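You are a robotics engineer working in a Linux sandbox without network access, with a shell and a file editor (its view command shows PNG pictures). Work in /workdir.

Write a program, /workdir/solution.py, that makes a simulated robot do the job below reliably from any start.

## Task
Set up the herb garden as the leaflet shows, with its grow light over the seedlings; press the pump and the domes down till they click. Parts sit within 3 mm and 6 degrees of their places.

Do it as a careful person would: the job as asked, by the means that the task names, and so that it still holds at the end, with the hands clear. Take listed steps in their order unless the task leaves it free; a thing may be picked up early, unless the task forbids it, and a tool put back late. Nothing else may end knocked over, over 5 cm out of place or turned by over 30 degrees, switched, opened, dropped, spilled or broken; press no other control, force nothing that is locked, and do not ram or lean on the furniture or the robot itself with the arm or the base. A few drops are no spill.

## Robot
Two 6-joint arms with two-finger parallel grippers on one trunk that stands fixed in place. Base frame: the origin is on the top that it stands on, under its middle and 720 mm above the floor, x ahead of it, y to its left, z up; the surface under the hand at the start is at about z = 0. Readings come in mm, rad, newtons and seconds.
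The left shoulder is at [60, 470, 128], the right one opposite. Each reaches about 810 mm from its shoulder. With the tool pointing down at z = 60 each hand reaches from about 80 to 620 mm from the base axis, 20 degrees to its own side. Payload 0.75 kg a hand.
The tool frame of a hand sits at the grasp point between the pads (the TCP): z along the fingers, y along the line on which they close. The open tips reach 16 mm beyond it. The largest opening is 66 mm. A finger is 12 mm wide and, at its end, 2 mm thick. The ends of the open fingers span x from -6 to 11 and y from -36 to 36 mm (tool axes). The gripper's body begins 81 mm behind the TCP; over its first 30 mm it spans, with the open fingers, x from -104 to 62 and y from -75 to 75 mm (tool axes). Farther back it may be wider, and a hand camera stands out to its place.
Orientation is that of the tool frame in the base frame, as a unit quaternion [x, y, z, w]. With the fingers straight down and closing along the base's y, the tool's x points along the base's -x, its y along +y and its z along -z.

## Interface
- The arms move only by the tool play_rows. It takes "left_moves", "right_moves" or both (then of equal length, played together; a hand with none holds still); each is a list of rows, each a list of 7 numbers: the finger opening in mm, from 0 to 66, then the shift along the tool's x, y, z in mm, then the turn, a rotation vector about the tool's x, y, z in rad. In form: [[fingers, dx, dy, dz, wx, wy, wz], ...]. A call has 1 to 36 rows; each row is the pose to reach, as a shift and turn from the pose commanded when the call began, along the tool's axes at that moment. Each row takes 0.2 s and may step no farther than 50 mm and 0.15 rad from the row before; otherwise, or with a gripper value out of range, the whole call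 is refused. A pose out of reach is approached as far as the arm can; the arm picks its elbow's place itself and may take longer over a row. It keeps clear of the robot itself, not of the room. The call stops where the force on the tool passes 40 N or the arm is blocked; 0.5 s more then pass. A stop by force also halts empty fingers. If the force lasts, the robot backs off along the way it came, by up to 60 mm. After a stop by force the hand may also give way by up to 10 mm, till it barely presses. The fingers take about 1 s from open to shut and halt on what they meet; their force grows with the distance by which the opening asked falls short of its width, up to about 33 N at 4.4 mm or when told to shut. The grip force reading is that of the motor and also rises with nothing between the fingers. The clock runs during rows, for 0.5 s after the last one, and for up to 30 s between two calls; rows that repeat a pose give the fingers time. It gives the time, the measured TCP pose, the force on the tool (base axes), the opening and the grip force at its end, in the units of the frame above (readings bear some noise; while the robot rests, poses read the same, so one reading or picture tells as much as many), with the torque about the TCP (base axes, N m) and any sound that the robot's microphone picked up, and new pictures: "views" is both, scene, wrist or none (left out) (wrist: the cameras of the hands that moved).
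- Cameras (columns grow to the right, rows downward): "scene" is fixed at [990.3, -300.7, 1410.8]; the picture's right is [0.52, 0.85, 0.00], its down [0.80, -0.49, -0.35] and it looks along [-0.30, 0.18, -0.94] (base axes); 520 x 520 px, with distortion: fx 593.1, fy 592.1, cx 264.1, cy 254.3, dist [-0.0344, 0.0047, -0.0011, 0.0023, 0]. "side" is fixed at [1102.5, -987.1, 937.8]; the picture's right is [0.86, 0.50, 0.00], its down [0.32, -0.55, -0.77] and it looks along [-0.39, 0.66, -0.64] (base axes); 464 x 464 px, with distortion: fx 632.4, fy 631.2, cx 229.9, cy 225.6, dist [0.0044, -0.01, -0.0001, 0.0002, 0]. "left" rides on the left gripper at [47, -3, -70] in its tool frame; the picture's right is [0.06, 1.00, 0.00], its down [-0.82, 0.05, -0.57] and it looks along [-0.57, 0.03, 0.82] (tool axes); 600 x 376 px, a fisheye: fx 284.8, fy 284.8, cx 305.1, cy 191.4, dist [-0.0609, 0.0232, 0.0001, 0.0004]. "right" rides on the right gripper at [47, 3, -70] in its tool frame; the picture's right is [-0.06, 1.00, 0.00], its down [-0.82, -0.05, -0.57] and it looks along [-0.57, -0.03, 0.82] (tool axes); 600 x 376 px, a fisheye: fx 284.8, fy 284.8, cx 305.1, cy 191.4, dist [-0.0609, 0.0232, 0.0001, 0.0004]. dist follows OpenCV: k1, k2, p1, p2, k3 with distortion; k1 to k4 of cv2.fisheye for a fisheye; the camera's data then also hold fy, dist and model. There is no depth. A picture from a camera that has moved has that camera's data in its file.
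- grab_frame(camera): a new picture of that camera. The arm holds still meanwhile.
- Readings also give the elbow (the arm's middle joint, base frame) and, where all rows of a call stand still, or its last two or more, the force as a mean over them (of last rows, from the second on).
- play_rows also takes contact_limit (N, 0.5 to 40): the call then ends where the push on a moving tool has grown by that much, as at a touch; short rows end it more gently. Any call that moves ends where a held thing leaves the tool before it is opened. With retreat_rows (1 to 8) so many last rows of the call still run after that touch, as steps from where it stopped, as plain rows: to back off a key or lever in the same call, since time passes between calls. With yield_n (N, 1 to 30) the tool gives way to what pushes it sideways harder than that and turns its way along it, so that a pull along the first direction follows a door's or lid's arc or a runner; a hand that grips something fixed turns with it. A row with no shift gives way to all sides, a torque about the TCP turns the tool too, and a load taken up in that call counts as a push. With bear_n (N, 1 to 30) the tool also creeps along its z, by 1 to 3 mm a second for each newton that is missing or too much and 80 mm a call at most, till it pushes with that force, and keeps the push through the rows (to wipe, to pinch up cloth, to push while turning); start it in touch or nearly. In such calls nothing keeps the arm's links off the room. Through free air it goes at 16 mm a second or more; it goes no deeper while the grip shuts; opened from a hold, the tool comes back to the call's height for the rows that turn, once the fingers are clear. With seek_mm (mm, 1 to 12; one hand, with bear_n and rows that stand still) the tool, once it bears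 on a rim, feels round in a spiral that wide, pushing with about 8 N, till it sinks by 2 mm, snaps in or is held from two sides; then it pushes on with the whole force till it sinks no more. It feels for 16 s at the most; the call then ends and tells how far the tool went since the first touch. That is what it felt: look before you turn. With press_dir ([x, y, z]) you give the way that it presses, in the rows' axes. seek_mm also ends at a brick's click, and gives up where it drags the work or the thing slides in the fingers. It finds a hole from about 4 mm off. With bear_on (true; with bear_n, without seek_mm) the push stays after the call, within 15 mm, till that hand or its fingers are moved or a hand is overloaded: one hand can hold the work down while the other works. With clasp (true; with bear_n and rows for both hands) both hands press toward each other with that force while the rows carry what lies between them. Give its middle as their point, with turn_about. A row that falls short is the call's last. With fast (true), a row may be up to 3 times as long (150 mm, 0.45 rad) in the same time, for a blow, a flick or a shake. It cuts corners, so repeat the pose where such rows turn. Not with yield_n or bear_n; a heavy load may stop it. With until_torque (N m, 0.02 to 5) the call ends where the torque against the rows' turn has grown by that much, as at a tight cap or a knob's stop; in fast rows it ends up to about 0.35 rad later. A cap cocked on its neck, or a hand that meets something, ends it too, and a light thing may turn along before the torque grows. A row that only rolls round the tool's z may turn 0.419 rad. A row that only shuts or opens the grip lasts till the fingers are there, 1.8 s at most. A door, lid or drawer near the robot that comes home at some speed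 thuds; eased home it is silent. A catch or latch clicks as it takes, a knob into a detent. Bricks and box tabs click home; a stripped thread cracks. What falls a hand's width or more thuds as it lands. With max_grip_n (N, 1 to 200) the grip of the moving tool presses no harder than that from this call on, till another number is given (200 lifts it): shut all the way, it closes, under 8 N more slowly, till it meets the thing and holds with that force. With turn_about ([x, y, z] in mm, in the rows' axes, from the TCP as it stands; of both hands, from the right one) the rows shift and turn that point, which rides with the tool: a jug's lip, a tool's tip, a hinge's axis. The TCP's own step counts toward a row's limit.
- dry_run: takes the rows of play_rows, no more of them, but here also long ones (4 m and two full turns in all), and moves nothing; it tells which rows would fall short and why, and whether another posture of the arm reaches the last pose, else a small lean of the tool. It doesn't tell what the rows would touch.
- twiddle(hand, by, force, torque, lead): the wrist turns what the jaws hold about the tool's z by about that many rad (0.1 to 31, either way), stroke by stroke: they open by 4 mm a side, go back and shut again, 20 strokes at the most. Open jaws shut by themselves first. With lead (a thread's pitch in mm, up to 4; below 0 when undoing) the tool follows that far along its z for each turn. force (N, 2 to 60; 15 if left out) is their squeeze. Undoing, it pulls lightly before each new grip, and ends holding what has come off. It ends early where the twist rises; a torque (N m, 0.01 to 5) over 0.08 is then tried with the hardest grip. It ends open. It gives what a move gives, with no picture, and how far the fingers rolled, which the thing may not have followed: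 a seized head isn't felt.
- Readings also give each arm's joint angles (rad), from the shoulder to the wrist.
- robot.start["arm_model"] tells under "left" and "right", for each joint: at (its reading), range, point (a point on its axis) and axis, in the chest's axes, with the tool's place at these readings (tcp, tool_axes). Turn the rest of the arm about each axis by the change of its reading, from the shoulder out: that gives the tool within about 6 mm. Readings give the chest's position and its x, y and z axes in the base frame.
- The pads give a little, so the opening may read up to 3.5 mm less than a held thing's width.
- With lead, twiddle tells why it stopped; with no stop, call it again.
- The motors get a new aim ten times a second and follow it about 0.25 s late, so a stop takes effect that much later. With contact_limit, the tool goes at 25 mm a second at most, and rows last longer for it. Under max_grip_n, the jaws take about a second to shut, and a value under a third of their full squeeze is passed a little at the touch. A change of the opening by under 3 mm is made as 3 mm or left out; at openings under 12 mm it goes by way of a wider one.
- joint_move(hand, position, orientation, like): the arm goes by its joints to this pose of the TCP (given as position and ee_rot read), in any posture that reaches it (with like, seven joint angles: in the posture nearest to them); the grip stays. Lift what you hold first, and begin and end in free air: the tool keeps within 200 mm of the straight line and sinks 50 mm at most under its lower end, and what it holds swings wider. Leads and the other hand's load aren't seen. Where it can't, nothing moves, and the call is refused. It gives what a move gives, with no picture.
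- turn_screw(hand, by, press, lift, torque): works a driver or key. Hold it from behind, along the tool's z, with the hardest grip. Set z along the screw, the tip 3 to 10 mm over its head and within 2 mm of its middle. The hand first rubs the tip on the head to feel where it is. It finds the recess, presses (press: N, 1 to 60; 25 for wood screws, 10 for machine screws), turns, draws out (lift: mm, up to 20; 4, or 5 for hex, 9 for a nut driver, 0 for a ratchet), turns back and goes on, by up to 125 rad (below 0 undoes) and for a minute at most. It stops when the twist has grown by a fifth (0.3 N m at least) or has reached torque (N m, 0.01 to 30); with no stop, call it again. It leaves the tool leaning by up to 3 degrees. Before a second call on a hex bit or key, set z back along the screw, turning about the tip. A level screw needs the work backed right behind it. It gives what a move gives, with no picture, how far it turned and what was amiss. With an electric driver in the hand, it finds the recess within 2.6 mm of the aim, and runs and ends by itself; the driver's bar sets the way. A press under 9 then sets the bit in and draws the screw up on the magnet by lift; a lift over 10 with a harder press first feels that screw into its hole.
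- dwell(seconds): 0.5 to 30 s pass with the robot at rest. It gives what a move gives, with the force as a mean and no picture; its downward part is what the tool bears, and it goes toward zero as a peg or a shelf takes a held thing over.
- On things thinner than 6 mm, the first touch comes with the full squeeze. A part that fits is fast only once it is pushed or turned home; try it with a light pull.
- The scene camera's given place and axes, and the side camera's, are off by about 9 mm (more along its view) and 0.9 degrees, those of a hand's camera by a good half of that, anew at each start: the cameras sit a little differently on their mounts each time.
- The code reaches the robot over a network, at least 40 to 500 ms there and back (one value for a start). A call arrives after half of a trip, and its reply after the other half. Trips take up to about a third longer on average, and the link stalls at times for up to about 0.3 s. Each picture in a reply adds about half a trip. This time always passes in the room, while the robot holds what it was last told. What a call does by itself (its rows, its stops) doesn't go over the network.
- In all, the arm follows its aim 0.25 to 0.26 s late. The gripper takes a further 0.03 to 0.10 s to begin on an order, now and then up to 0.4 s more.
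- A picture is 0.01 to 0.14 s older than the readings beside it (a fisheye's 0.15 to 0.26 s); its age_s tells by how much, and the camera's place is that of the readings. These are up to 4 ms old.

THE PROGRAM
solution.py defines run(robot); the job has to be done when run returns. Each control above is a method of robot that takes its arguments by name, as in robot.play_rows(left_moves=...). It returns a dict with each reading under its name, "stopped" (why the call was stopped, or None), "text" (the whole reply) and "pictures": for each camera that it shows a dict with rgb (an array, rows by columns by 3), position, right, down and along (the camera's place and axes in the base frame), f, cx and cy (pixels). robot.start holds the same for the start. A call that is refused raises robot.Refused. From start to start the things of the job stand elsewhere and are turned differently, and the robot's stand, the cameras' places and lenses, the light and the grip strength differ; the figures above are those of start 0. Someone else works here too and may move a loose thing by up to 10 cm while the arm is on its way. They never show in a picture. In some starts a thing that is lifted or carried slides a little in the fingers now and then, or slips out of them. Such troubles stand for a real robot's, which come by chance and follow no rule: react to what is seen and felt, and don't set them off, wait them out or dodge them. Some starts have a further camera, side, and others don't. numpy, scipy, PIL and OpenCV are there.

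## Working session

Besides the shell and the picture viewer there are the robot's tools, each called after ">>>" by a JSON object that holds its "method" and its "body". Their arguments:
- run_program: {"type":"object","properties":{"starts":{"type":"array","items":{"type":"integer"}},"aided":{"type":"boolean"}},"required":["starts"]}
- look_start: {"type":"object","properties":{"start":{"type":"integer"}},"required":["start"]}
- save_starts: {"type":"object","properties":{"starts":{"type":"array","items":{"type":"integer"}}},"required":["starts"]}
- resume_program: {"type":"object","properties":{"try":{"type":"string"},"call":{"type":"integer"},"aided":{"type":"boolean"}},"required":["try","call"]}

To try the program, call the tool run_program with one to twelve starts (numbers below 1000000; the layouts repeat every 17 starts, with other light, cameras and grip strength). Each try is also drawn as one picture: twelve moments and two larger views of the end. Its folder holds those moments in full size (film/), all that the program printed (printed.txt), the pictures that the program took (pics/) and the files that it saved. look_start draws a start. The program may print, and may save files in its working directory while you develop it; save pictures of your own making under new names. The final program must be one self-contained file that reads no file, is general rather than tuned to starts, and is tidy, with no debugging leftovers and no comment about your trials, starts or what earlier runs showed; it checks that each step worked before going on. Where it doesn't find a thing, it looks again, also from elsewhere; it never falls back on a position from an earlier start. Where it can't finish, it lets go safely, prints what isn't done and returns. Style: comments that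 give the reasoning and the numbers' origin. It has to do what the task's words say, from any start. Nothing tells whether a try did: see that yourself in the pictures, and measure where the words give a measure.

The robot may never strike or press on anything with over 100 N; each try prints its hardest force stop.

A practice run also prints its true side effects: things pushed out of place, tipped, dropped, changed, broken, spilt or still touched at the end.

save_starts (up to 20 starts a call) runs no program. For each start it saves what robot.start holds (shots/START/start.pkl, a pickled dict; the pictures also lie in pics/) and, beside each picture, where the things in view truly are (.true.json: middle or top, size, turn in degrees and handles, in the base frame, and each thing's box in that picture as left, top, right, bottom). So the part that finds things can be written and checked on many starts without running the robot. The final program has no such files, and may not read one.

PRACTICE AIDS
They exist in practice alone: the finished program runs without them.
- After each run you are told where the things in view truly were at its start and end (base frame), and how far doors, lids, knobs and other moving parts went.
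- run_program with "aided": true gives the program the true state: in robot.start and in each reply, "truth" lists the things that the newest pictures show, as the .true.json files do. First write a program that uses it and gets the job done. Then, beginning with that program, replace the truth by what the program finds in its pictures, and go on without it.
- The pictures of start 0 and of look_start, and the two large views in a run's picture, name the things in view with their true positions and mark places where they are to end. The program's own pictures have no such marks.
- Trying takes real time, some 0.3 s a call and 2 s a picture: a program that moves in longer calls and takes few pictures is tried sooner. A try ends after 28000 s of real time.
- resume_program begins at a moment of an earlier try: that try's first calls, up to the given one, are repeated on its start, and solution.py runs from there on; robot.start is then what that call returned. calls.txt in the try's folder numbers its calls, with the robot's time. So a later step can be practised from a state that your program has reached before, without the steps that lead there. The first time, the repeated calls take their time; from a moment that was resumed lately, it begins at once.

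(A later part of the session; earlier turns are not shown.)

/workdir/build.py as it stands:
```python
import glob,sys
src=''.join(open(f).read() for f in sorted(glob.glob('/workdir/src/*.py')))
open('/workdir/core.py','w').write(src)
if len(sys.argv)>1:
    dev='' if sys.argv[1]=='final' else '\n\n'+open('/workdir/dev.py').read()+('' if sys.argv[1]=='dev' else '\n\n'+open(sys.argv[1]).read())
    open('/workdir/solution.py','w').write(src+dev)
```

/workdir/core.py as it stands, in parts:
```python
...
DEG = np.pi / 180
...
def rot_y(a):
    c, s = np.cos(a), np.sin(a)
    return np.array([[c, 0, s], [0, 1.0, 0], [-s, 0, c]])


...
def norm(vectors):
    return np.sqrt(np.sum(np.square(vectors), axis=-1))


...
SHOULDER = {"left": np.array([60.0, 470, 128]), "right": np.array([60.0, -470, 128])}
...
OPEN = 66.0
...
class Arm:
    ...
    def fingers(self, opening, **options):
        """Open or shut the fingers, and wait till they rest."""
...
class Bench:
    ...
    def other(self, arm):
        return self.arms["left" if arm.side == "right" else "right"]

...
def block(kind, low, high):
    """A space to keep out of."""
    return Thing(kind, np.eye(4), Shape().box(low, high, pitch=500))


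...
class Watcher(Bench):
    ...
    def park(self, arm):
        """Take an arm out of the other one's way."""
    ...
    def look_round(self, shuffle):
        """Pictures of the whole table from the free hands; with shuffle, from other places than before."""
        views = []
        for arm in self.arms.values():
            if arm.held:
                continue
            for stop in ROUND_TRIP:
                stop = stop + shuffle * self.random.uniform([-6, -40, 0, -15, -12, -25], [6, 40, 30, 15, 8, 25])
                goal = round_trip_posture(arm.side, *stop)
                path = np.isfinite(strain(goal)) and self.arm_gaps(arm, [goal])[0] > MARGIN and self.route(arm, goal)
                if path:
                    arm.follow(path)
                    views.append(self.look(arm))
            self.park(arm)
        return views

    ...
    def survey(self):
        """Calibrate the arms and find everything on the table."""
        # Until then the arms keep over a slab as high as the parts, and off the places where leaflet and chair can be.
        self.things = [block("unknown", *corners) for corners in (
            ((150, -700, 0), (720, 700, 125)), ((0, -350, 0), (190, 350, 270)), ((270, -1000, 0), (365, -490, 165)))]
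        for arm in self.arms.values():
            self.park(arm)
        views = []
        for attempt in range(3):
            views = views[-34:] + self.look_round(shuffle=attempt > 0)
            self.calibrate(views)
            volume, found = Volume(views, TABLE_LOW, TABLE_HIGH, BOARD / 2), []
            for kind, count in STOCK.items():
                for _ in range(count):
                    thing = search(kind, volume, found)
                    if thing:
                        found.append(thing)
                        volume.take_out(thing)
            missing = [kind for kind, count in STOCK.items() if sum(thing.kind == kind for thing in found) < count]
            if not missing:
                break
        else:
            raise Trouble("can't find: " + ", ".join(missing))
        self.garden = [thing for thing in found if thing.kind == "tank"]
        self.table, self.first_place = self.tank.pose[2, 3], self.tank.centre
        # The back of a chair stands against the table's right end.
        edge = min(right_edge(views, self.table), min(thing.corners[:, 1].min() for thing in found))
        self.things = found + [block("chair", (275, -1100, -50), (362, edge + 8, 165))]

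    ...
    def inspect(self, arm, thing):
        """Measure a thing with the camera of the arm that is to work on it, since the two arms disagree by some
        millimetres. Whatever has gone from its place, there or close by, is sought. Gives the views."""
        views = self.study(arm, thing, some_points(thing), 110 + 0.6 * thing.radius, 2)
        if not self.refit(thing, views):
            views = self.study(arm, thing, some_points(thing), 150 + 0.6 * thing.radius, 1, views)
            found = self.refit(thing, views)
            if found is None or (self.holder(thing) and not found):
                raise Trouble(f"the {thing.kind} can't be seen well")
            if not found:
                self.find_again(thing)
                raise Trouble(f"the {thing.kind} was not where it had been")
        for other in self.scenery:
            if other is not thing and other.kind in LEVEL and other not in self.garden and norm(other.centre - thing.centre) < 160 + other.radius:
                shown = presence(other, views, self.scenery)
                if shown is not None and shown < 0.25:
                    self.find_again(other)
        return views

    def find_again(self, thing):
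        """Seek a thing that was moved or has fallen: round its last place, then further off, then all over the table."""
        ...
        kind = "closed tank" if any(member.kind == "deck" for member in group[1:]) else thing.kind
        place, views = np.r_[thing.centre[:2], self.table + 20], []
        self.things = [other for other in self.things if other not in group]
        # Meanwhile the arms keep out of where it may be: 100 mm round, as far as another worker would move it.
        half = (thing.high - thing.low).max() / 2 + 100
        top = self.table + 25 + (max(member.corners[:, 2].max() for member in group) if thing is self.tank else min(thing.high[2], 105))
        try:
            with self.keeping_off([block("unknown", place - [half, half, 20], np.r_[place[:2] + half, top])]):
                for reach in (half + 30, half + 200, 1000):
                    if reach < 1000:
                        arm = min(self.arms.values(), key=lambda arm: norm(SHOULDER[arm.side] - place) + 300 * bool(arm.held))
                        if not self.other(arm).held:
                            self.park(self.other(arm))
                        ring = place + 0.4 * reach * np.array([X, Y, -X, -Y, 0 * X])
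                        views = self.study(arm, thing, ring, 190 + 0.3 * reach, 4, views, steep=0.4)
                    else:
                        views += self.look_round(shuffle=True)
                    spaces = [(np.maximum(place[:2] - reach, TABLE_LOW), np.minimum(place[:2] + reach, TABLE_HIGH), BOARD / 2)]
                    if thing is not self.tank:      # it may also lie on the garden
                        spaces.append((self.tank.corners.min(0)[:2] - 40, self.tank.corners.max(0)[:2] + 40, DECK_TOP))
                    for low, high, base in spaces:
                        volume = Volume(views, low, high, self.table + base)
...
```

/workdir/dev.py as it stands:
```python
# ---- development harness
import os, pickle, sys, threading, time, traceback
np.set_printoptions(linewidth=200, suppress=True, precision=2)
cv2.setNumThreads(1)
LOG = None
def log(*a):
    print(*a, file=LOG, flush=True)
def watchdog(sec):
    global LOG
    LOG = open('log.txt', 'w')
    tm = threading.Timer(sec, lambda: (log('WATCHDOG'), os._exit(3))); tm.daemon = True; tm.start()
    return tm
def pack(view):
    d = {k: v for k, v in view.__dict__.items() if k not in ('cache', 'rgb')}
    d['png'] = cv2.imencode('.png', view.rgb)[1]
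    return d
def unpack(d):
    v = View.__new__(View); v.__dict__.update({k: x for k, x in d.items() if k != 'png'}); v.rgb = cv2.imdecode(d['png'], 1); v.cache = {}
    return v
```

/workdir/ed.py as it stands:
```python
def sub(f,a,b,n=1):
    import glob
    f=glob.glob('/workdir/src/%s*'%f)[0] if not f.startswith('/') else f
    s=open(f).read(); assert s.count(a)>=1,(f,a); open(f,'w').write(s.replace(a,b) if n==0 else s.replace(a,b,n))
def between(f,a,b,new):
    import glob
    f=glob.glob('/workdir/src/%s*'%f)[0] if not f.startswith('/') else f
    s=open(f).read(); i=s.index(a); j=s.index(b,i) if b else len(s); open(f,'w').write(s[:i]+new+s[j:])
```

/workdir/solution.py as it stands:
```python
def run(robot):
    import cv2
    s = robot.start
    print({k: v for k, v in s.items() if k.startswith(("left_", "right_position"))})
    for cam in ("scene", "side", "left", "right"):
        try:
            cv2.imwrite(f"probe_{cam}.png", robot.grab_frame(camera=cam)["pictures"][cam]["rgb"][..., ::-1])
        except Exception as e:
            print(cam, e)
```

View /tmp/m.png

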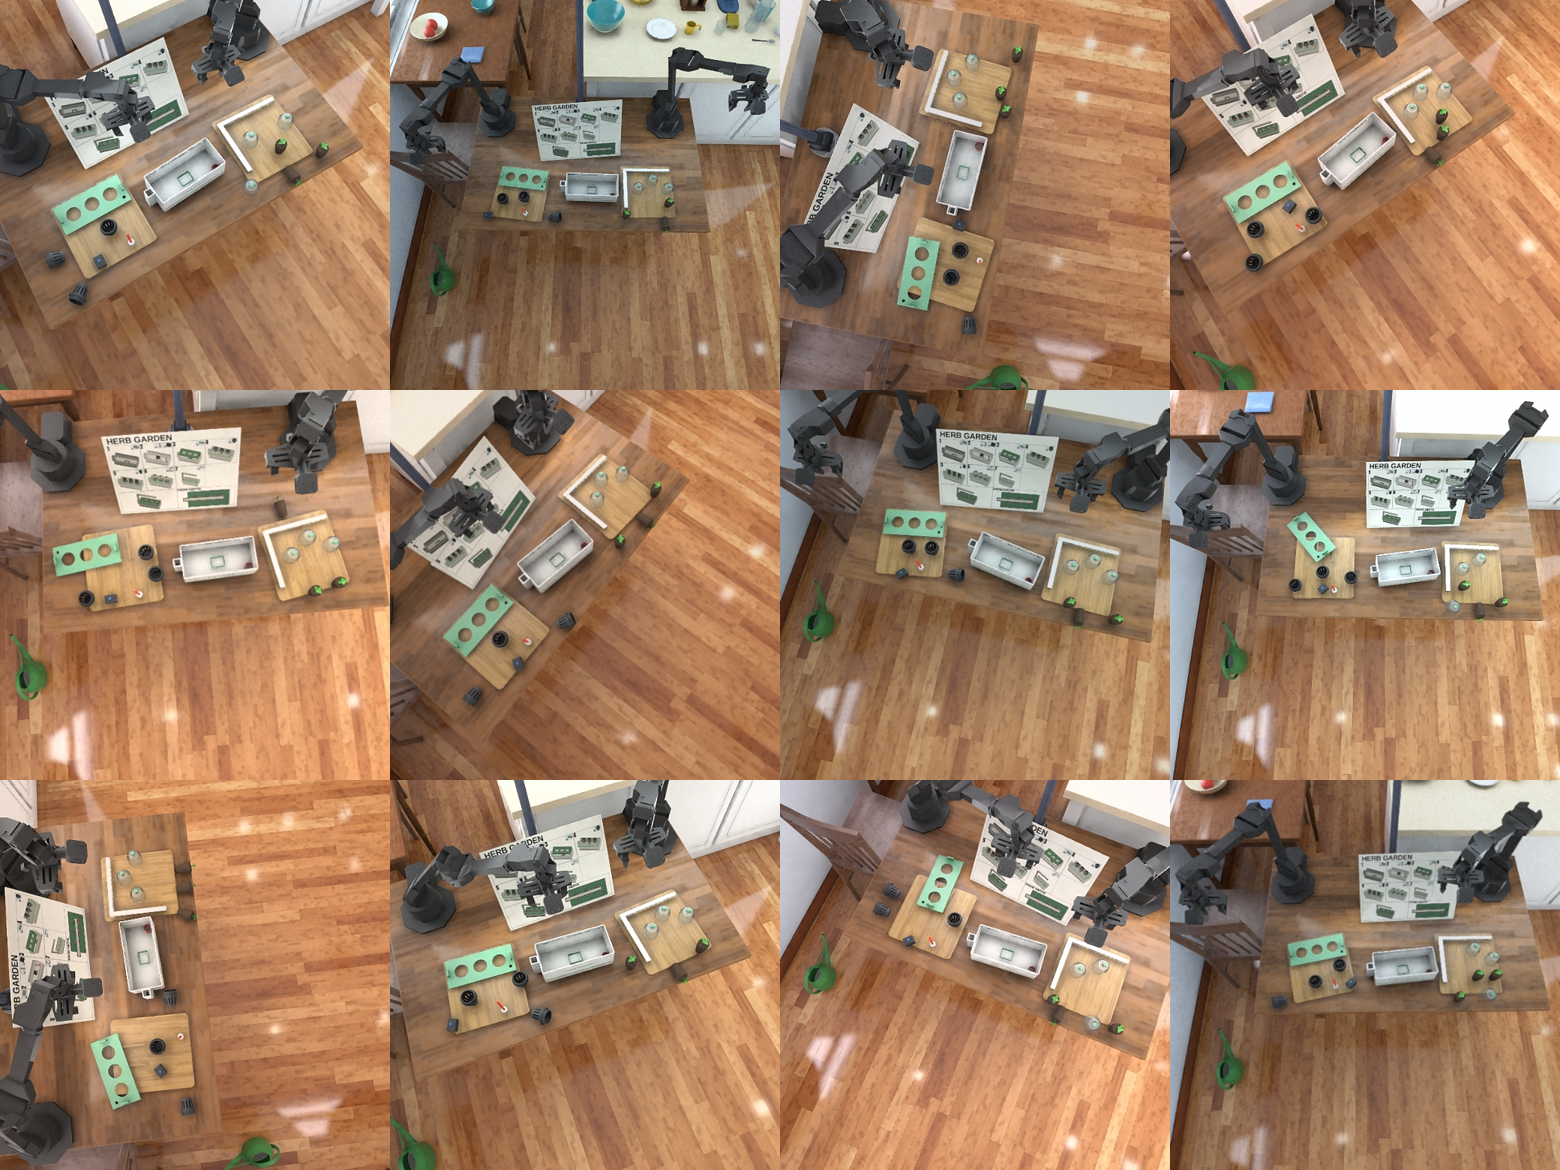

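```bash
cd /workdir && diff -r src /tmp/src_b4; sed -n 290,316p src/90_job.py; cat src/40_arm.py; grep -n "RESTS" -A8 src/55_parts.py | head -40
```

```text
diff -r src/60_vision.py /tmp/src_b4/60_vision.py
65,67c65,67
< def free_pixels(view, things=()):
<     """Where the picture shows neither a hand, nor one of these things, nor the black beyond the fisheye's circle."""
<     if "free" not in view.cache or things:
---
> def free_pixels(view):
>     """Where the picture shows neither a hand nor the black beyond the fisheye's circle."""
>     if "free" not in view.cache:
70c70
<         free = (rays @ view.pose[:3, 2] > 0.57) & ~hidden(view.place, view.place + 600 * rays, view.cover + list(things))
---
>         free = (rays @ view.pose[:3, 2] > 0.57) & ~hidden(view.place, view.place + 600 * rays, view.cover)
72,75c72
<         free = cv2.resize(free, view.rgb.shape[1::-1], interpolation=cv2.INTER_NEAREST)
<         if things:
<             return free
<         view.cache["free"] = free
---
>         view.cache["free"] = cv2.resize(free, view.rgb.shape[1::-1], interpolation=cv2.INTER_NEAREST)
diff -r src/65_search.py /tmp/src_b4/65_search.py
42c42
<     def __init__(self, views, low, high, base, masks=()):
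---
>     def __init__(self, views, low, high, base):
54c54
<             inside = inside[free_pixels(view, masks)[row[inside], column[inside]] > 0]
---
>             inside = inside[free_pixels(view)[row[inside], column[inside]] > 0]
                self.go(watcher, stand)
            # The two arms disagree by some millimetres, so first the other camera is put where its picture says.
            side = self.look(watcher)
            side.pose, = fit([Freedom(self.garden + [part], part.pose, [0.01] * 6)], [side], self.scenery, COARSE[:5], 4)
            verdicts.append(verdict(self.tank, least))
            if verdicts[-1] is not False:
                views.append(side)
        if False in verdicts and True not in verdicts:
            self.measured_by = None
            raise Trouble("the tank has moved")
        if len(views) > 1:
            if part.kind == "light":
                self.follow_slip(arm, views, [swing(self.in_hand_freedom(arm).pivot, angle) for angle in (-2, 2, -4, 4, -6, 6)])
            elif part.kind in DROPPED_IN:
                self.follow_swing(arm, views)
            adjust_to(views)

    def watch(self, arm, seat):
        """Postures from which the other hand's camera sees the held part meet its place. A long part gets two,
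        since its own hand's camera sees little of that."""
        part, watcher, mouth = arm.held, self.other(arm), MOUTHS[arm.held.kind][-1]
        tools = [self.tool_at(arm, seat, share * CLEAR[part.kind]) for share in (0, 0.5, 1)]
        ghosts = [Thing("unknown", tool @ arm.in_hand, part.shape) for tool in tools]
        ghosts += [Thing("unknown", piece.pose, piece.shape) for tool in (tools[0], tools[0] @ BACKED, tools[2])
                   for piece in arm_pieces(arm.side, joints_for(arm.side, tool), parting(part.kind, arm.width)) if not np.isnan(piece.pose).any()]
        points = apply(shifted(self.target(part.kind, seat), (mouth + 3) * Z), part.foot)
        steep = 0.5 if points[:, 2].max() < self.table + RIM else 0.8 if part.kind == "light" else 1.0


# -------------------------------------------------------------------- arms
# A joint is a spring with dry friction: it trails a moving command by a fixed angle, and inside
# that band it creeps toward the command. So each command leads its joint by the band, and comes
# back to the middle at the end. The bands and the sag are measured on this arm, in degrees.

BAND = np.array([0.12, 1.15, 0.45, 0.12, 0.25, 0.1]) * DEG
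CREEP_ROWS = np.array([25, 100, 7, 10, 7, 15])                  # the creep's time constants, in rows
STIFFNESS = np.array([160.0, 240, 290, 60, 140, 16]) * 1000     # N mm / rad
OPEN = 66.0


def sag(q):
    """How far the arm's weight holds the joints off their command."""
    reach = UPPER_LENGTH * np.sin(q[1] + CRANK) + FOREARM * np.sin(q[1] + q[2])
    return np.array([0, 0.004 * (reach - 115), 0.45, 0, 0.03, 0]) * DEG


def line(start, goal, shift, angle=None):
    """Poses on the straight line after start, up to the goal, in steps of at most this shift and angle."""
    twist = twist_to(start, goal)
    count = int(np.ceil(max(norm(twist[3:]) / shift, norm(twist[:3]) / (angle or shift / 300), 1e-9)))
    return np.array([twisted(start, twist * k / count) for k in range(1, count + 1)])


def arm_pieces(side, q, opening):
    """An arm's hand and links as things."""
    tool, points, axes = chain(side, q)
    links = [(points[0], unit(points[2] - points[0])), (points[2], axes[3])]
    return [Thing("hand", tool, hand_shape(round(opening)))] + [
        Thing("link", pose(start, np.c_[np.cross(axes[1], along), axes[1], along]), LINK) for start, along in links]


class Arm:
    """One arm. Its joints (q) and poses are the true ones, as far as it is calibrated."""

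    def __init__(self, robot, side):
        self.robot, self.side = robot, side
        self.errors = np.zeros(12)
        self.cast = np.zeros(2)
        self.asked = OPEN
        self.held = None               # the thing in the hand, its pose in the tool's frame and its width
        self.in_hand = None
        self.gripped = None            # its pose in the tool's frame when the fingers closed
        self.width = 0.0
        self.clicks = 0                # how many were heard while this arm moved
        self.note(robot.start)
        self.mount = inverse(self.tool) @ View(side, robot.start["pictures"][side]).pose
        self.command = self.reading - sag(self.reading)

    def note(self, reply):
        axes = Rotation.from_quat(reply[self.side + "_ee_rot"]).as_matrix()
        mirror = -1 if self.side == "left" else 1
        angles = np.delete(reply[self.side + "_joint angles"], 2) * [mirror, 1, 1, mirror, 1, mirror]
        # Pose and joint angles each bear their own noise, so their mean is the better reading.
        from_pose = joints_for(self.side, pose(reply[self.side + "_position"], axes))
        self.reading = np.where(np.abs(from_pose - angles) < DEG, (from_pose + angles) / 2, angles)
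        self.opening = reply[self.side + "_width"]
        self.reply = reply
        if self.held:
            self.held.pose = self.tool @ self.in_hand

    @property
    def q(self):
        return self.reading + self.errors[:6]

    @property
    def tool(self):
        return forward(self.side, self.q)

    @property
    def camera(self):
        """The camera's pose in the tool's frame."""
        return twisted(self.mount, self.errors[6:])

    def pieces(self):
        return arm_pieces(self.side, self.q, self.opening)

    def locate(self, view):
        tool = forward(self.side, view.q + self.errors[:6])
        view.pose, view.cover[0].pose, view.cast = tool @ self.camera, tool, self.cast

    def send(self, commands, **options):
        """Play these joint commands as rows, within the limits for a row and for a call."""
        if np.isnan(commands).any():
            raise Unreachable("a place is out of the arm's reach")
        poses = [forward(self.side, self.command)]
        for command in commands:
            poses += list(line(poses[-1], forward(self.side, command), 48, 0.144))
        self.command = commands[-1]
        for first in range(1, len(poses), 36):
            rows = [[float(value) for value in (self.asked, *row[:3, 3], *turn_of(row[:3, :3]))]
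                    for row in inverse(poses[first - 1]) @ poses[first:first + 36]]
            try:
                self.note(self.robot.play_rows(**{self.side + "_moves": rows}, **options))
                stopped = self.reply["stopped"]
                self.clicks += bool(re.search("heard:.*(snap|click)", self.reply["text"]))
            except self.robot.Refused as refusal:
                stopped = f"a move was refused: {refusal}"
            if stopped:
                self.command = self.reading - sag(self.reading)
                raise Stopped(stopped)

    def follow(self, path, free=True):
        """Go through these joint angles, one for each row. In free air, what the arm then misses its
        goal by is a load or a slip in the books of its command, and is allowed for from then on."""
        for part in np.array_split(np.asarray(path) - self.errors[:6], 1 + len(path) // 27):
            rest = part - np.array([sag(q) for q in part])
            speed = np.diff(np.vstack([self.reading, part]), axis=0)
            lead = np.clip(speed * CREEP_ROWS * len(part) / (len(part) + 1.5), -BAND, BAND)
            self.send([*(rest + lead), rest[-1] + lead[-1], rest[-1]])
            if free:
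                miss = norm(twist_to(forward(self.side, self.reading), forward(self.side, part[-1]))[3:])
                self.command = self.command + (self.reading - part[-1]) * 3 / max(miss, 5)

    def straight(self, goal, step=12, free=True):
        path = joints_for(self.side, line(self.tool, goal, step))
        if np.isnan(path).any() or (path[:, 2] < CRANK + 0.12).any():
            raise Unreachable("a place is out of the arm's reach")
        self.follow(path, free)

    def rise(self, height):
        """Go up; straight, as far as the arm reaches."""
        try:
            self.straight(shifted(self.tool, height * Z), step=9)
        except Unreachable:
            self.follow(np.linspace(self.q, raised(self.side, self.q, height), int(abs(height) / 9) + 2)[1:])

    def settle(self, goal, within):
        """Move to a pose and correct what the move left over. By chance each move lands some 0.7 mm aside and
        2 to 3 mm high or low, so the next one may well be worse; that is why less and less is asked."""
        for allowed in within * np.array([1, 1, 1, 1.3, 1.7, 2.2]):
            twist = twist_to(self.tool, goal)
            if norm(twist[3:] * [1, 1, 0.4]) < allowed and norm(twist[:3]) < allowed / 120:
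                return
            self.straight(goal, step=9)
        if norm(twist_to(self.tool, goal)[3:]) > 6:
            raise Trouble("something is in the hand's way")

    def lower(self, goal, stage):
        """Go down to a pose by stages; stop, and tell so, where something holds the hand up. The arm
        gives about 2 mm a newton, so it then bears down with a few newtons."""
        for stop in line(self.tool, goal, stage):
            self.straight(stop, step=5, free=False)
            if self.tool[2, 3] - stop[2, 3] > 4:
                return False
        return True

    def push(self, q, point, force):
        """Stay at a posture and push with a force (a vector) at a point. Each joint's spring is wound up
        by its share of the force; a command that merely lies deeper would also shove sideways."""
        _, points, axes = chain(self.side, q)
        reading = q - self.errors[:6]
        self.send([reading - sag(reading) + np.sum(axes * np.cross(point - points, force), 1) / STIFFNESS] * 4)

    def relax(self):
        """Stop bearing on anything, so that the hand doesn't jump when the fingers open."""
        self.send([self.reading - sag(self.reading)] * 2)

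    def fingers(self, opening, **options):
        """Open or shut the fingers, and wait till they rest."""
        self.asked = float(np.clip(opening, 0, OPEN))
        for _ in range(4):
            before = self.opening
            self.send([self.command] * 2, **options)
            if min(abs(self.opening - before), abs(self.opening - self.asked) - 1) < 0.5:
                return

    def holds(self):
        """Whether the fingers stand as wide as what they should hold; the pads give up to 3.5 mm."""
        return self.width - min(5.5, 0.8 * self.width) < self.opening < self.width + 4
68:RESTS = {
69-    "tank": [np.eye(3)], "closed tank": [np.eye(3)], "deck": [np.eye(3)], "leaflet": [np.eye(3)],
70-    "pump": [np.eye(3), ON_SIDE, rot_y(90 * DEG), rot_x(153 * DEG)],
71-    "float": [np.eye(3), rot_y(94.5 * DEG)],
72-    "pot": [np.eye(3), rot_y(76 * DEG), OVER],
73-    "seedling": [np.eye(3), rot_y(81 * DEG)],
74-    "dome": [np.eye(3), rot_y(90 * DEG), rot_y(115 * DEG)],
75-    "light": [ON_SIDE, ON_SIDE.T],
76-}
```

```bash
cd /workdir && cp /tmp/src_b4/60_vision.py /tmp/src_b4/65_search.py src/ && ./py - <<'E'
from ed import *
sub('55','rot_y(115 * DEG)]','rot_y(119 * DEG)]')
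sub('80','''        # Until then the arms keep over a slab as high as the parts, and off the places where leaflet and chair can be.
        self.things = [block("unknown", *corners) for corners in (
''','''        trunk = block("trunk", (-600, -250, 0), (60, 250, 900))      # its mast stands over the origin; no work lies behind it
        # Until then the arms keep over a slab as high as the parts, and off the places where leaflet and chair can be.
        self.things = [trunk] + [block("unknown", *corners) for corners in (
''')
sub('80','self.things = found + [block("chair",','self.things = found + [trunk, block("chair",')
sub('80','''                for reach in (half + 30, half + 200, 1000):
                    if reach < 1000:
                        arm = min(self.arms.values(), key=lambda arm: norm(SHOULDER[arm.side] - place) + 300 * bool(arm.held))
                        if not self.other(arm).held:
                            self.park(self.other(arm))
                        ring''','''                for arm in self.arms.values():
                    if not arm.held:
                        self.park(arm)
                        arm.fingers(OPEN)       # shut, they would hide the middle of the picture
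                arm = min(self.arms.values(), key=lambda arm: norm(SHOULDER[arm.side] - place) + 300 * bool(arm.held))
                for reach in (half + 30, half + 200, 1000):
                    if reach < 1000:
                        ring''')
E
grep -n "find_again\|inspect(" src/*.py; cat mock.py | head -120
```

```text
src/80_survey.py:205:    def inspect(self, arm, thing):
src/80_survey.py:215:                self.find_again(thing)
src/80_survey.py:221:                    self.find_again(other)
src/80_survey.py:224:    def find_again(self, thing):
src/90_job.py:66:        views = self.inspect(arm, part)
src/90_job.py:214:            self.inspect(arm, part)
src/90_job.py:233:        self.find_again(part)
src/90_job.py:241:            self.inspect(arm, self.tank)
src/90_job.py:466:            self.find_again(part)
src/90_job.py:515:            self.find_again(part)
# logic test: kinematic arms, perfect vision
import sys,io
from truth import layout,KIND
src=open('core.py').read(); exec(src); exec(open('dev.py').read())
import inspect as _i, truth as _t
exec(_i.getsource(_t.things_of))
rng=np.random.default_rng(1)
def fit(freedoms,views,scenery,reaches,slack=0.7):
    for f in freedoms:
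        for t in f.things: t.support=1; t.shown=99; t.supports=[1]*len(views)
    g=freedoms[-1]
    if len(g.things)==1 and g.things[0].kind in LEVEL and not hasattr(g.things[0],'noised'+str(g.spread[4])):
        t=g.things[0]; setattr(t,'noised'+str(g.spread[4]),1); t.pose=g.pivot@twisted(np.eye(4),rng.normal(size=6)*np.minimum(g.spread,[.02]*3+[1]*3)*.7)@inverse(g.pivot)@t.pose
    return [v.pose for v in views]
presence=lambda *a:1
set_way_round=lambda *a:False
_lookv=View
exec(open('e5.py').read().split('_fit=fit')[0])
exec('def off'+open('e5.py').read().split('def off')[1].split('_install=')[0])
class R0:
    class Refused(Exception): pass
    def grab_frame(s,camera): STATE['calls']+=1; s.pics+=1; return s.start
def send(self,commands,**o):
    STATE['calls']+=1; assert np.isfinite(commands).all()
    last=forward(self.side,self.command); n=0
    for c in commands: g=forward(self.side,c); n+=len(line(last,g,48,.144)); last=g
    STATE['t']+=n*.2+.5
    self.command=commands[-1]; q=self.command+sag(self.command+sag(self.command))
    if self.held and self.held.kind!='tank':
        F=forward(self.side,q)@self.in_hand; loc=local(G.tank.pose,F[:3,3]); ins=abs(loc[0])<150 and abs(loc[1])<50
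        d=LEVEL[self.held.kind]-F[2,3] if ins else -apply(F,self.held.shape.corners)[:,2].min()
        if d>0 and STATE.get('low'): q=joints_for(self.side,shifted(forward(self.side,q),d*Z))
    self.reading=q; self.opening=self.asked if self.asked>0 else self.width-1
    if self.held: self.held.pose=self.tool@self.in_hand
Arm.send=send
_lower=Arm.lower
def lower(s,*a):
    STATE['low']=1; r=_lower(s,*a); STATE['low']=0; return r
Arm.lower=lower
_st=Arm.straight
def st(s,g,step=12,free=True):
    STATE['low']=not free; _st(s,g,step,free); STATE['low']=0
Arm.straight=st
def push(s,q,p,f): s.clicks+=f[2]<-12
Arm.push=push
_inst=Gardener.install
def install(s,k,seat): L('########',k); _inst(s,k,seat)
Gardener.install=install
View.n=0
for s in map(int,sys.argv[1:]):
    LOG=open(f'/tmp/mock{s}.txt','w'); STATE.update(calls=0,t=0,depth=0)
    rob=R0(); rob.pics=0; rob.start=pickle.load(open(f'shots/{s}/start.pkl','rb')); G=Gardener(rob); t0=time.process_time()
    def survey():
        G.things=things_of(layout(s),np.random.default_rng(s)); G.garden=[t for t in G.things if t.kind=='tank']; G.first_place=G.tank.centre
        if os.environ.get('TANK'): G.tank.pose=shifted(G.tank.pose,np.r_[np.array(eval(os.environ['TANK']))-G.tank.centre[:2],0])
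        G.things.append(block('chair',(275,-1100,-50),(362,min(-520,min(t.corners[:,1].min() for t in G.things))+8,165)))
        for a in G.arms.values(): a.reading=round_trip_posture(a.side,5,330,270,0,10,0); a.command=a.reading-sag(a.reading)
    G.survey=survey
    try: G.work(); r='done'
    except Exception as e: r=repr(e); log(traceback.format_exc())
    print(s,r,'in',len(G.garden),'calls',STATE['calls'],'pics',rob.pics,'t %.0f cpu %.0f'%(STATE['t'],time.process_time()-t0),flush=True)
```

```bash
cd /workdir && ./py - <<'E'
from ed import *
sub('80','''                if shown is not None and shown < 0.25:
                    self.find_again(other)
''','''                if shown is not None and shown < 0.25:
                    opening = arm.asked
                    self.find_again(other)
                    arm.fingers(opening)
''')
E
sed -i "s/G.things.append(block('chair'/G.things.append(block('trunk',(-600,-250,0),(60,250,900))); G.things.append(block('chair'/" mock.py
python3 build.py && nproc && (for g in "0 1 2 3 4" "5 6 7 8" "9 10 11 12" "13 14 15 16"; do python3 mock.py $g > /tmp/mk_${g%% *}.txt 2>&1 & done; wait; cat /tmp/mk_*.txt); cat e10.py
```

```text
2
0 done in 14 calls 533 pics 179 t 834 cpu 25
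1 done in 14 calls 597 pics 191 t 960 cpu 25
2 done in 14 calls 602 pics 191 t 939 cpu 27
3 done in 14 calls 641 pics 201 t 1038 cpu 32
4 done in 14 calls 640 pics 200 t 1045 cpu 30
13 done in 14 calls 619 pics 196 t 969 cpu 29
14 done in 14 calls 634 pics 200 t 1018 cpu 29
15 done in 14 calls 540 pics 179 t 845 cpu 20
16 done in 14 calls 516 pics 172 t 790 cpu 17
no way to take a deck; trying again
5 done in 14 calls 673 pics 211 t 1104 cpu 33
6 done in 14 calls 668 pics 206 t 1084 cpu 32
7 done in 14 calls 676 pics 206 t 1145 cpu 44
8 done in 14 calls 659 pics 205 t 1071 cpu 33
9 done in 14 calls 590 pics 193 t 924 cpu 26
10 done in 14 calls 638 pics 201 t 990 cpu 28
11 done in 14 calls 604 pics 191 t 966 cpu 24
12 done in 14 calls 594 pics 193 t 958 cpu 25
import copy, json, re
STATE=dict(calls=0,n=0,depth=0,t=0.0)
RESUME=None   # path of a checkpoint
STOP_AFTER=12

LENIENT=()
class Spy:
    def __init__(s,robot): s.r=robot; s.start=robot.start; s.Refused=robot.Refused; s.truth={}
    def _done(s,rep):
        STATE['calls']+=1; STATE['t']=rep.get('time_s',STATE['t'])
        if rep.get('truth'): s.truth=rep['truth']
        return rep
    def grab_frame(s,**k): return s._done(s.r.grab_frame(**k))
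    def play_rows(s,**k):
        rep=s._done(s.r.play_rows(**k))
        extra=[l for l in rep['text'].split('\n') if not re.match(r'(time_s|left_|right_|chest|(left|right) joints allow)',l) and l.strip() and 'stops so far' not in l]
        if extra or rep['stopped']: L('  REPLY',rep['stopped'],extra)
        return rep
def L(*a): log('%4d %4.0f'%(STATE['calls'],STATE['t']),' '*STATE['depth']+' '.join(map(str,a)))
def brief(a):
    if isinstance(a,Arm): return a.side[0].upper()
    if isinstance(a,Thing): return '%s%s'%(a.kind,a.centre.round(1))
    if isinstance(a,np.ndarray): return str(a[:3,3].round(1)) if a.shape==(4,4) else str(a.round(1)) if a.size<7 else '..'
    if isinstance(a,View): return 'v%d'%a.n
    if isinstance(a,(list,tuple)): return '['+' '.join(map(brief,a))+']'
    if isinstance(a,(float,np.floating)): return '%.2f'%a
    return str(a) if isinstance(a,(int,str,bool,np.bool_,Exception,type(None))) else '?'
def traced(cls,name,after=None,enter=True):
    f=getattr(cls,name)
    def g(self,*a,**k):
        if enter: L(name,*map(brief,a))
        STATE['depth']+=1
        try: r=f(self,*a,**k)
        except Exception as e: L('!!',name,repr(e)); raise
        finally: STATE['depth']-=1
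        if after: L('='+name,after(self,r,*a))
        return r
    setattr(cls,name,g)
def light_view(v):
    d={k:x for k,x in v.__dict__.items() if k not in('cache','rgb','cover')}
    d['cover']=[(c.kind,c.pose,getattr(c.shape,'key',None),id(c.original)) for c in v.cover]
    return d
_hs=hand_shape
def hand_shape(o,whole=True):
    s=_hs(o,whole); s.key=(o,whole); return s
_fit=fit
def fit(freedoms,views,scenery,reaches,slack=0.7):
    things=list({t:0 for f in freedoms for t in f.things}); before={t:t.pose for t in things+scenery}
    r=_fit(freedoms,views,scenery,reaches,slack)
    if STATE.get('quiet'): return r
    STATE['n']+=1
    with open('fits.pkl','ab') as f:
        pickle.dump(dict(n=STATE['n'],calls=STATE['calls'],views=[light_view(v) for v in views],things={id(t):(t.kind,p,t.pose) for t,p in before.items()},scenery=[id(t) for t in scenery],
            freedoms=[([id(t) for t in fr.things],fr.pivot,fr.spread) for fr in freedoms],reaches=reaches,slack=slack,cams=r,truth=STATE['spy'].truth),f)
    heads=list({fr.things[0]:0 for fr in freedoms})
    L('fit#%d'%STATE['n'],[v.n for v in views],' | '.join('%s %.2f%s d%s r%s'%(t.kind,t.support,np.round(t.supports,1),(t.centre-apply(before[t],t.middle)).round(1),(twist_to(before[t],t.pose)[:3]/DEG).round(1)) for t in heads))
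    return r
_search=search
def search(kind,volume,scenery,last=None):
    STATE['quiet']=True
    try: t=_search(kind,volume,scenery,last)
    finally: STATE['quiet']=False
    L('search',kind,t and '%s %.2f up %.2f'%(t.centre.round(),t.support,t.pose[2,2])); return t
_look=Watcher.look
def look(self,arm):
    v=_look(self,arm); v.n=STATE['calls']; os.makedirs('v',exist_ok=True); cv2.imwrite('v/%d.png'%v.n,v.rgb[...,::-1]); return v
Watcher.look=look
def off(G,part,seat):
    F=inverse(G.tank.pose@seat)@part.pose
    return 'off %s tilt %s'%(F[:3,3].round(1),(turn_of(F[:3,:3])/DEG).round(1))
def tru(G,kind):
    T=[t for t in (STATE['spy'].truth if STATE.get('spy') else []) if isinstance(t,dict)]
    tank=[t for t in T if 'tank' in t['name']]
    if not tank: return ''
    F=pose(np.r_[tank[0]['centre'][:2],0],rot_z(np.arctan2(G.tank.pose[1,0],G.tank.pose[0,0])))@pose(13.8*X)
    key={'seedling':'basil','light':'grow light'}.get(kind,kind)
    return 'TRUE '+' '.join('%s z%s t%s'%(local(F,t['centre'])[:2].round(),t['foot_top_z'],t['tilt']) for t in T if key in t['name'] and (np.abs(local(F,t['centre'])[:2])<[150,60]).all())
for n in 'survey find_again lift set_down hand_over insert recover draw_tank nudge'.split(): traced(Gardener,n)
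traced(Gardener,'grip',lambda G,r,arm,part,g,w:'opening %.1f lean %.0f camup %.1f at %s'%(arm.opening,angle_between(arm.tool[:3,2],-Z)/DEG,arm.tool[2,0],apply(g,CONTACT).round()),False)
traced(Gardener,'plan',lambda G,r,*a:brief(r),False)
traced(Gardener,'watch',lambda G,r,*a:len(r),False)
traced(Gardener,'sight',lambda G,r,arm,seat,*w:off(G,arm.held,seat)+' w %.1f slip %s'%(arm.opening,(arm.tool[:3,:3]@(arm.in_hand-arm.gripped)[:3,3]).round(1)),False)
traced(Gardener,'enter',None)
traced(Gardener,'press_home',lambda G,r,arm,seat,*a:'%s h %.1f'%(r,G.height(arm,seat)),False)
traced(Gardener,'reached',lambda G,r,*a:'%.1f'%r,False)
traced(Gardener,'sits',lambda G,r,part:'%s %s %s'%(r,off(G,part,G.seats[part]),tru(G,part.kind)),False)
_straight=Arm.straight
def straight(A,goal,step=12,free=True):
    _straight(A,goal,step,free)
    if step==4: L('tap',(A.tool[:3,3]-goal[:3,3]).round(1))
Arm.straight=straight
traced(Arm,'lower',lambda A,r,goal,st:'%s %s'%(r,(A.tool[:3,3]-goal[:3,3]).round(1)),False)
traced(Arm,'push',lambda A,r,q,p,f:'%s %s F%s'%(f[2],(A.tool[:3,3]).round(1),A.reply[A.side+'_ft_force']),False)
_follow=Arm.follow
def follow(A,path,free=True):
    a=(A.reading,A.command); _follow(A,path,free)
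    with open('moves.pkl','ab') as f: pickle.dump((STATE['calls'],A.side,A.held and A.held.kind,free,len(path),*a,np.asarray(path)[-1]-A.errors[:6],A.reading),f)
Arm.follow=follow
_install=Gardener.install
def install(self,kind,seat):
    k=STATE['step']=STATE.get('step',0)+1
    if k<STATE.get('skip',0): return
    if k>STOP_AFTER: raise Trouble('dev stop')
    r=self.robot; self.robot=None; keep=[(a,a.reply) for a in self.arms.values()]
    for a in self.arms.values(): a.robot=None; a.reply={}
    with open('cp%d.pkl'%k,'wb') as f: Pk(f).dump(dict(G={n:x for n,x in self.__dict__.items() if n!='survey'},calls=STATE['calls'],step=k))
    self.robot=r
    for a,rep in keep: a.robot=r; a.reply=rep
    L('######## step',k,kind,'cpu %.0f'%time.process_time()); t0=STATE['t']
    try: _install(self,kind,seat); STATE.setdefault('res',[]).append('%s %.0f'%(kind[:4],STATE['t']-t0))
    except Trouble as e:
        STATE.setdefault('res',[]).append('%s FAIL'%kind[:4])
        L('FAILED',e)
        if k<10: raise
        if isinstance(e,Lost) or 1: self.things=[t for t in self.things if t is not STATE.get('dropped') or t in self.garden or self.holder(t)]
        for a in self.arms.values():
            if a.held: self.set_down(a)
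Gardener.install=install
_sits=Gardener.sits
Gardener.sits=lambda G,part:_sits(G,part) or (part.kind in LENIENT and norm(part.centre-apply(G.tank.pose@G.seats[part],part.middle))<9)
_print=print
def print(*a,**k):
    if 'trying again' in str(a[0]): L('TROUBLE',*a)
    else: _print(*a,**k)
class Pk(pickle.Pickler):
    def reducer_override(s,o): return (eval,(o.__name__,)) if isinstance(o,type) and o.__name__ in('Thing','Shape','Arm','View') else NotImplemented
def run(robot):
    tm=watchdog(5400); spy=STATE['spy']=Spy(robot)
    try:
        if RESUME and robot.start['time_s']>5:
            C=pickle.load(open(RESUME,'rb')); G=Gardener.__new__(Gardener); G.__dict__.update(C['G']); G.robot=spy
            for t in G.things:
                if t.kind in SHAPES: t.shape=SHAPES[t.kind]
            for a in G.arms.values(): a.robot=spy; a.note(robot.start); a.command=a.reading-sag(a.reading); a.asked=a.opening
            G.__dict__.setdefault('tried',[]); G.__dict__.setdefault('first_place',G.tank.centre)
            STATE.update(calls=C['calls'],skip=C['step']); G.survey=lambda:None
        else: G=Gardener(spy)
        G.work(); G.withdraw(); print('DONE',G.undone())
    except Exception as e:
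        log(traceback.format_exc()); print('END',repr(e)[:100])
    L('cpu',time.process_time()); print(STATE.get('res'))
    tm.cancel()
_sits3=Gardener.sits
def sits3(G,part):
    L('FINAL',part.kind,(local(G.tank.pose,part.centre)-G.seats[part][:3,3])[:2].round(1)); return _sits3(G,part)
Gardener.sits=sits3

SEED=int(re.findall(r'start(\d+)',os.getcwd())[0]) if 'start' in os.getcwd() else 0
RNG=np.random.default_rng(SEED)
DROPS={10:1,11:1,12:1}
_bring=Gardener.bring
def bring(G,A,goal):
    if A.held.kind!='dome' or not DROPS.pop(STATE['step'],0): return _bring(G,A,goal)
    rows=[]; f=A.follow; keep=(A.reading,A.held.pose)
    def fake(path,free=True): rows.extend(path); A.reading=path[-1]-A.errors[:6]
    A.follow=fake
    try: _bring(G,A,goal)
    finally: del A.follow; A.reading,A.held.pose=keep
    P=np.array([apply(forward(A.side,q)@A.in_hand,A.held.middle) for q in rows]); d=np.r_[0,np.cumsum(norm(np.diff(P,axis=0)))]
    k=int(np.clip(np.searchsorted(d,RNG.uniform(.15,1)*d[-1]),1,len(rows)-1))
    # the fingers open in the course of the move
    r=A.robot; pr=r.play_rows; n=max(k-3,0)
    if n: A.follow(rows[:n])
    def play(**kw):
        mv=kw[A.side+'_moves']
        for row in mv[min(k-n,len(mv)-1):]: row[0]=40.
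        return pr(**kw)
    r.play_rows=play
    try: A.follow(rows[n:k+4],False)
    finally: del r.play_rows
    STATE['dropped']=A.held; L('FORCED DROP at',P[k].round(),'tank frame',local(G.tank.pose,P[k]).round()*[1,-np.sign(G.tank.pose[0,1]),1],'near +')
    STATE.setdefault('res',[]).append('DROP'); A.fingers(0); raise Stopped('dev drop')
Gardener.bring=bring
def domes():
    return 'TRUE '+' '.join('%s t%s'%(np.round(t['centre']).astype(int),t['tilt']) for t in STATE['spy'].truth if isinstance(t,dict) and 'dome' in t['name'])
_look3=Watcher.look
def look3(G,arm):
    v=_look3(G,arm)
    if STATE.get('step',0)>=10:
        s=domes()
        if s!=STATE.get('said') and len(s)>6: STATE['said']=s; L(s)
    return v
Watcher.look=look3
traced(Gardener,'refit',lambda G,r,t,*a:'%s %s axis %s'%(r,brief(t),t.pose[:3,2].round(2)),False)
```

```bash
cd /workdir && python3 build.py e10.py && tail -3 solution.py
```

```text
    return v
Watcher.look=look3
traced(Gardener,'refit',lambda G,r,t,*a:'%s %s axis %s'%(r,brief(t),t.pose[:3,2].round(2)),False)
```

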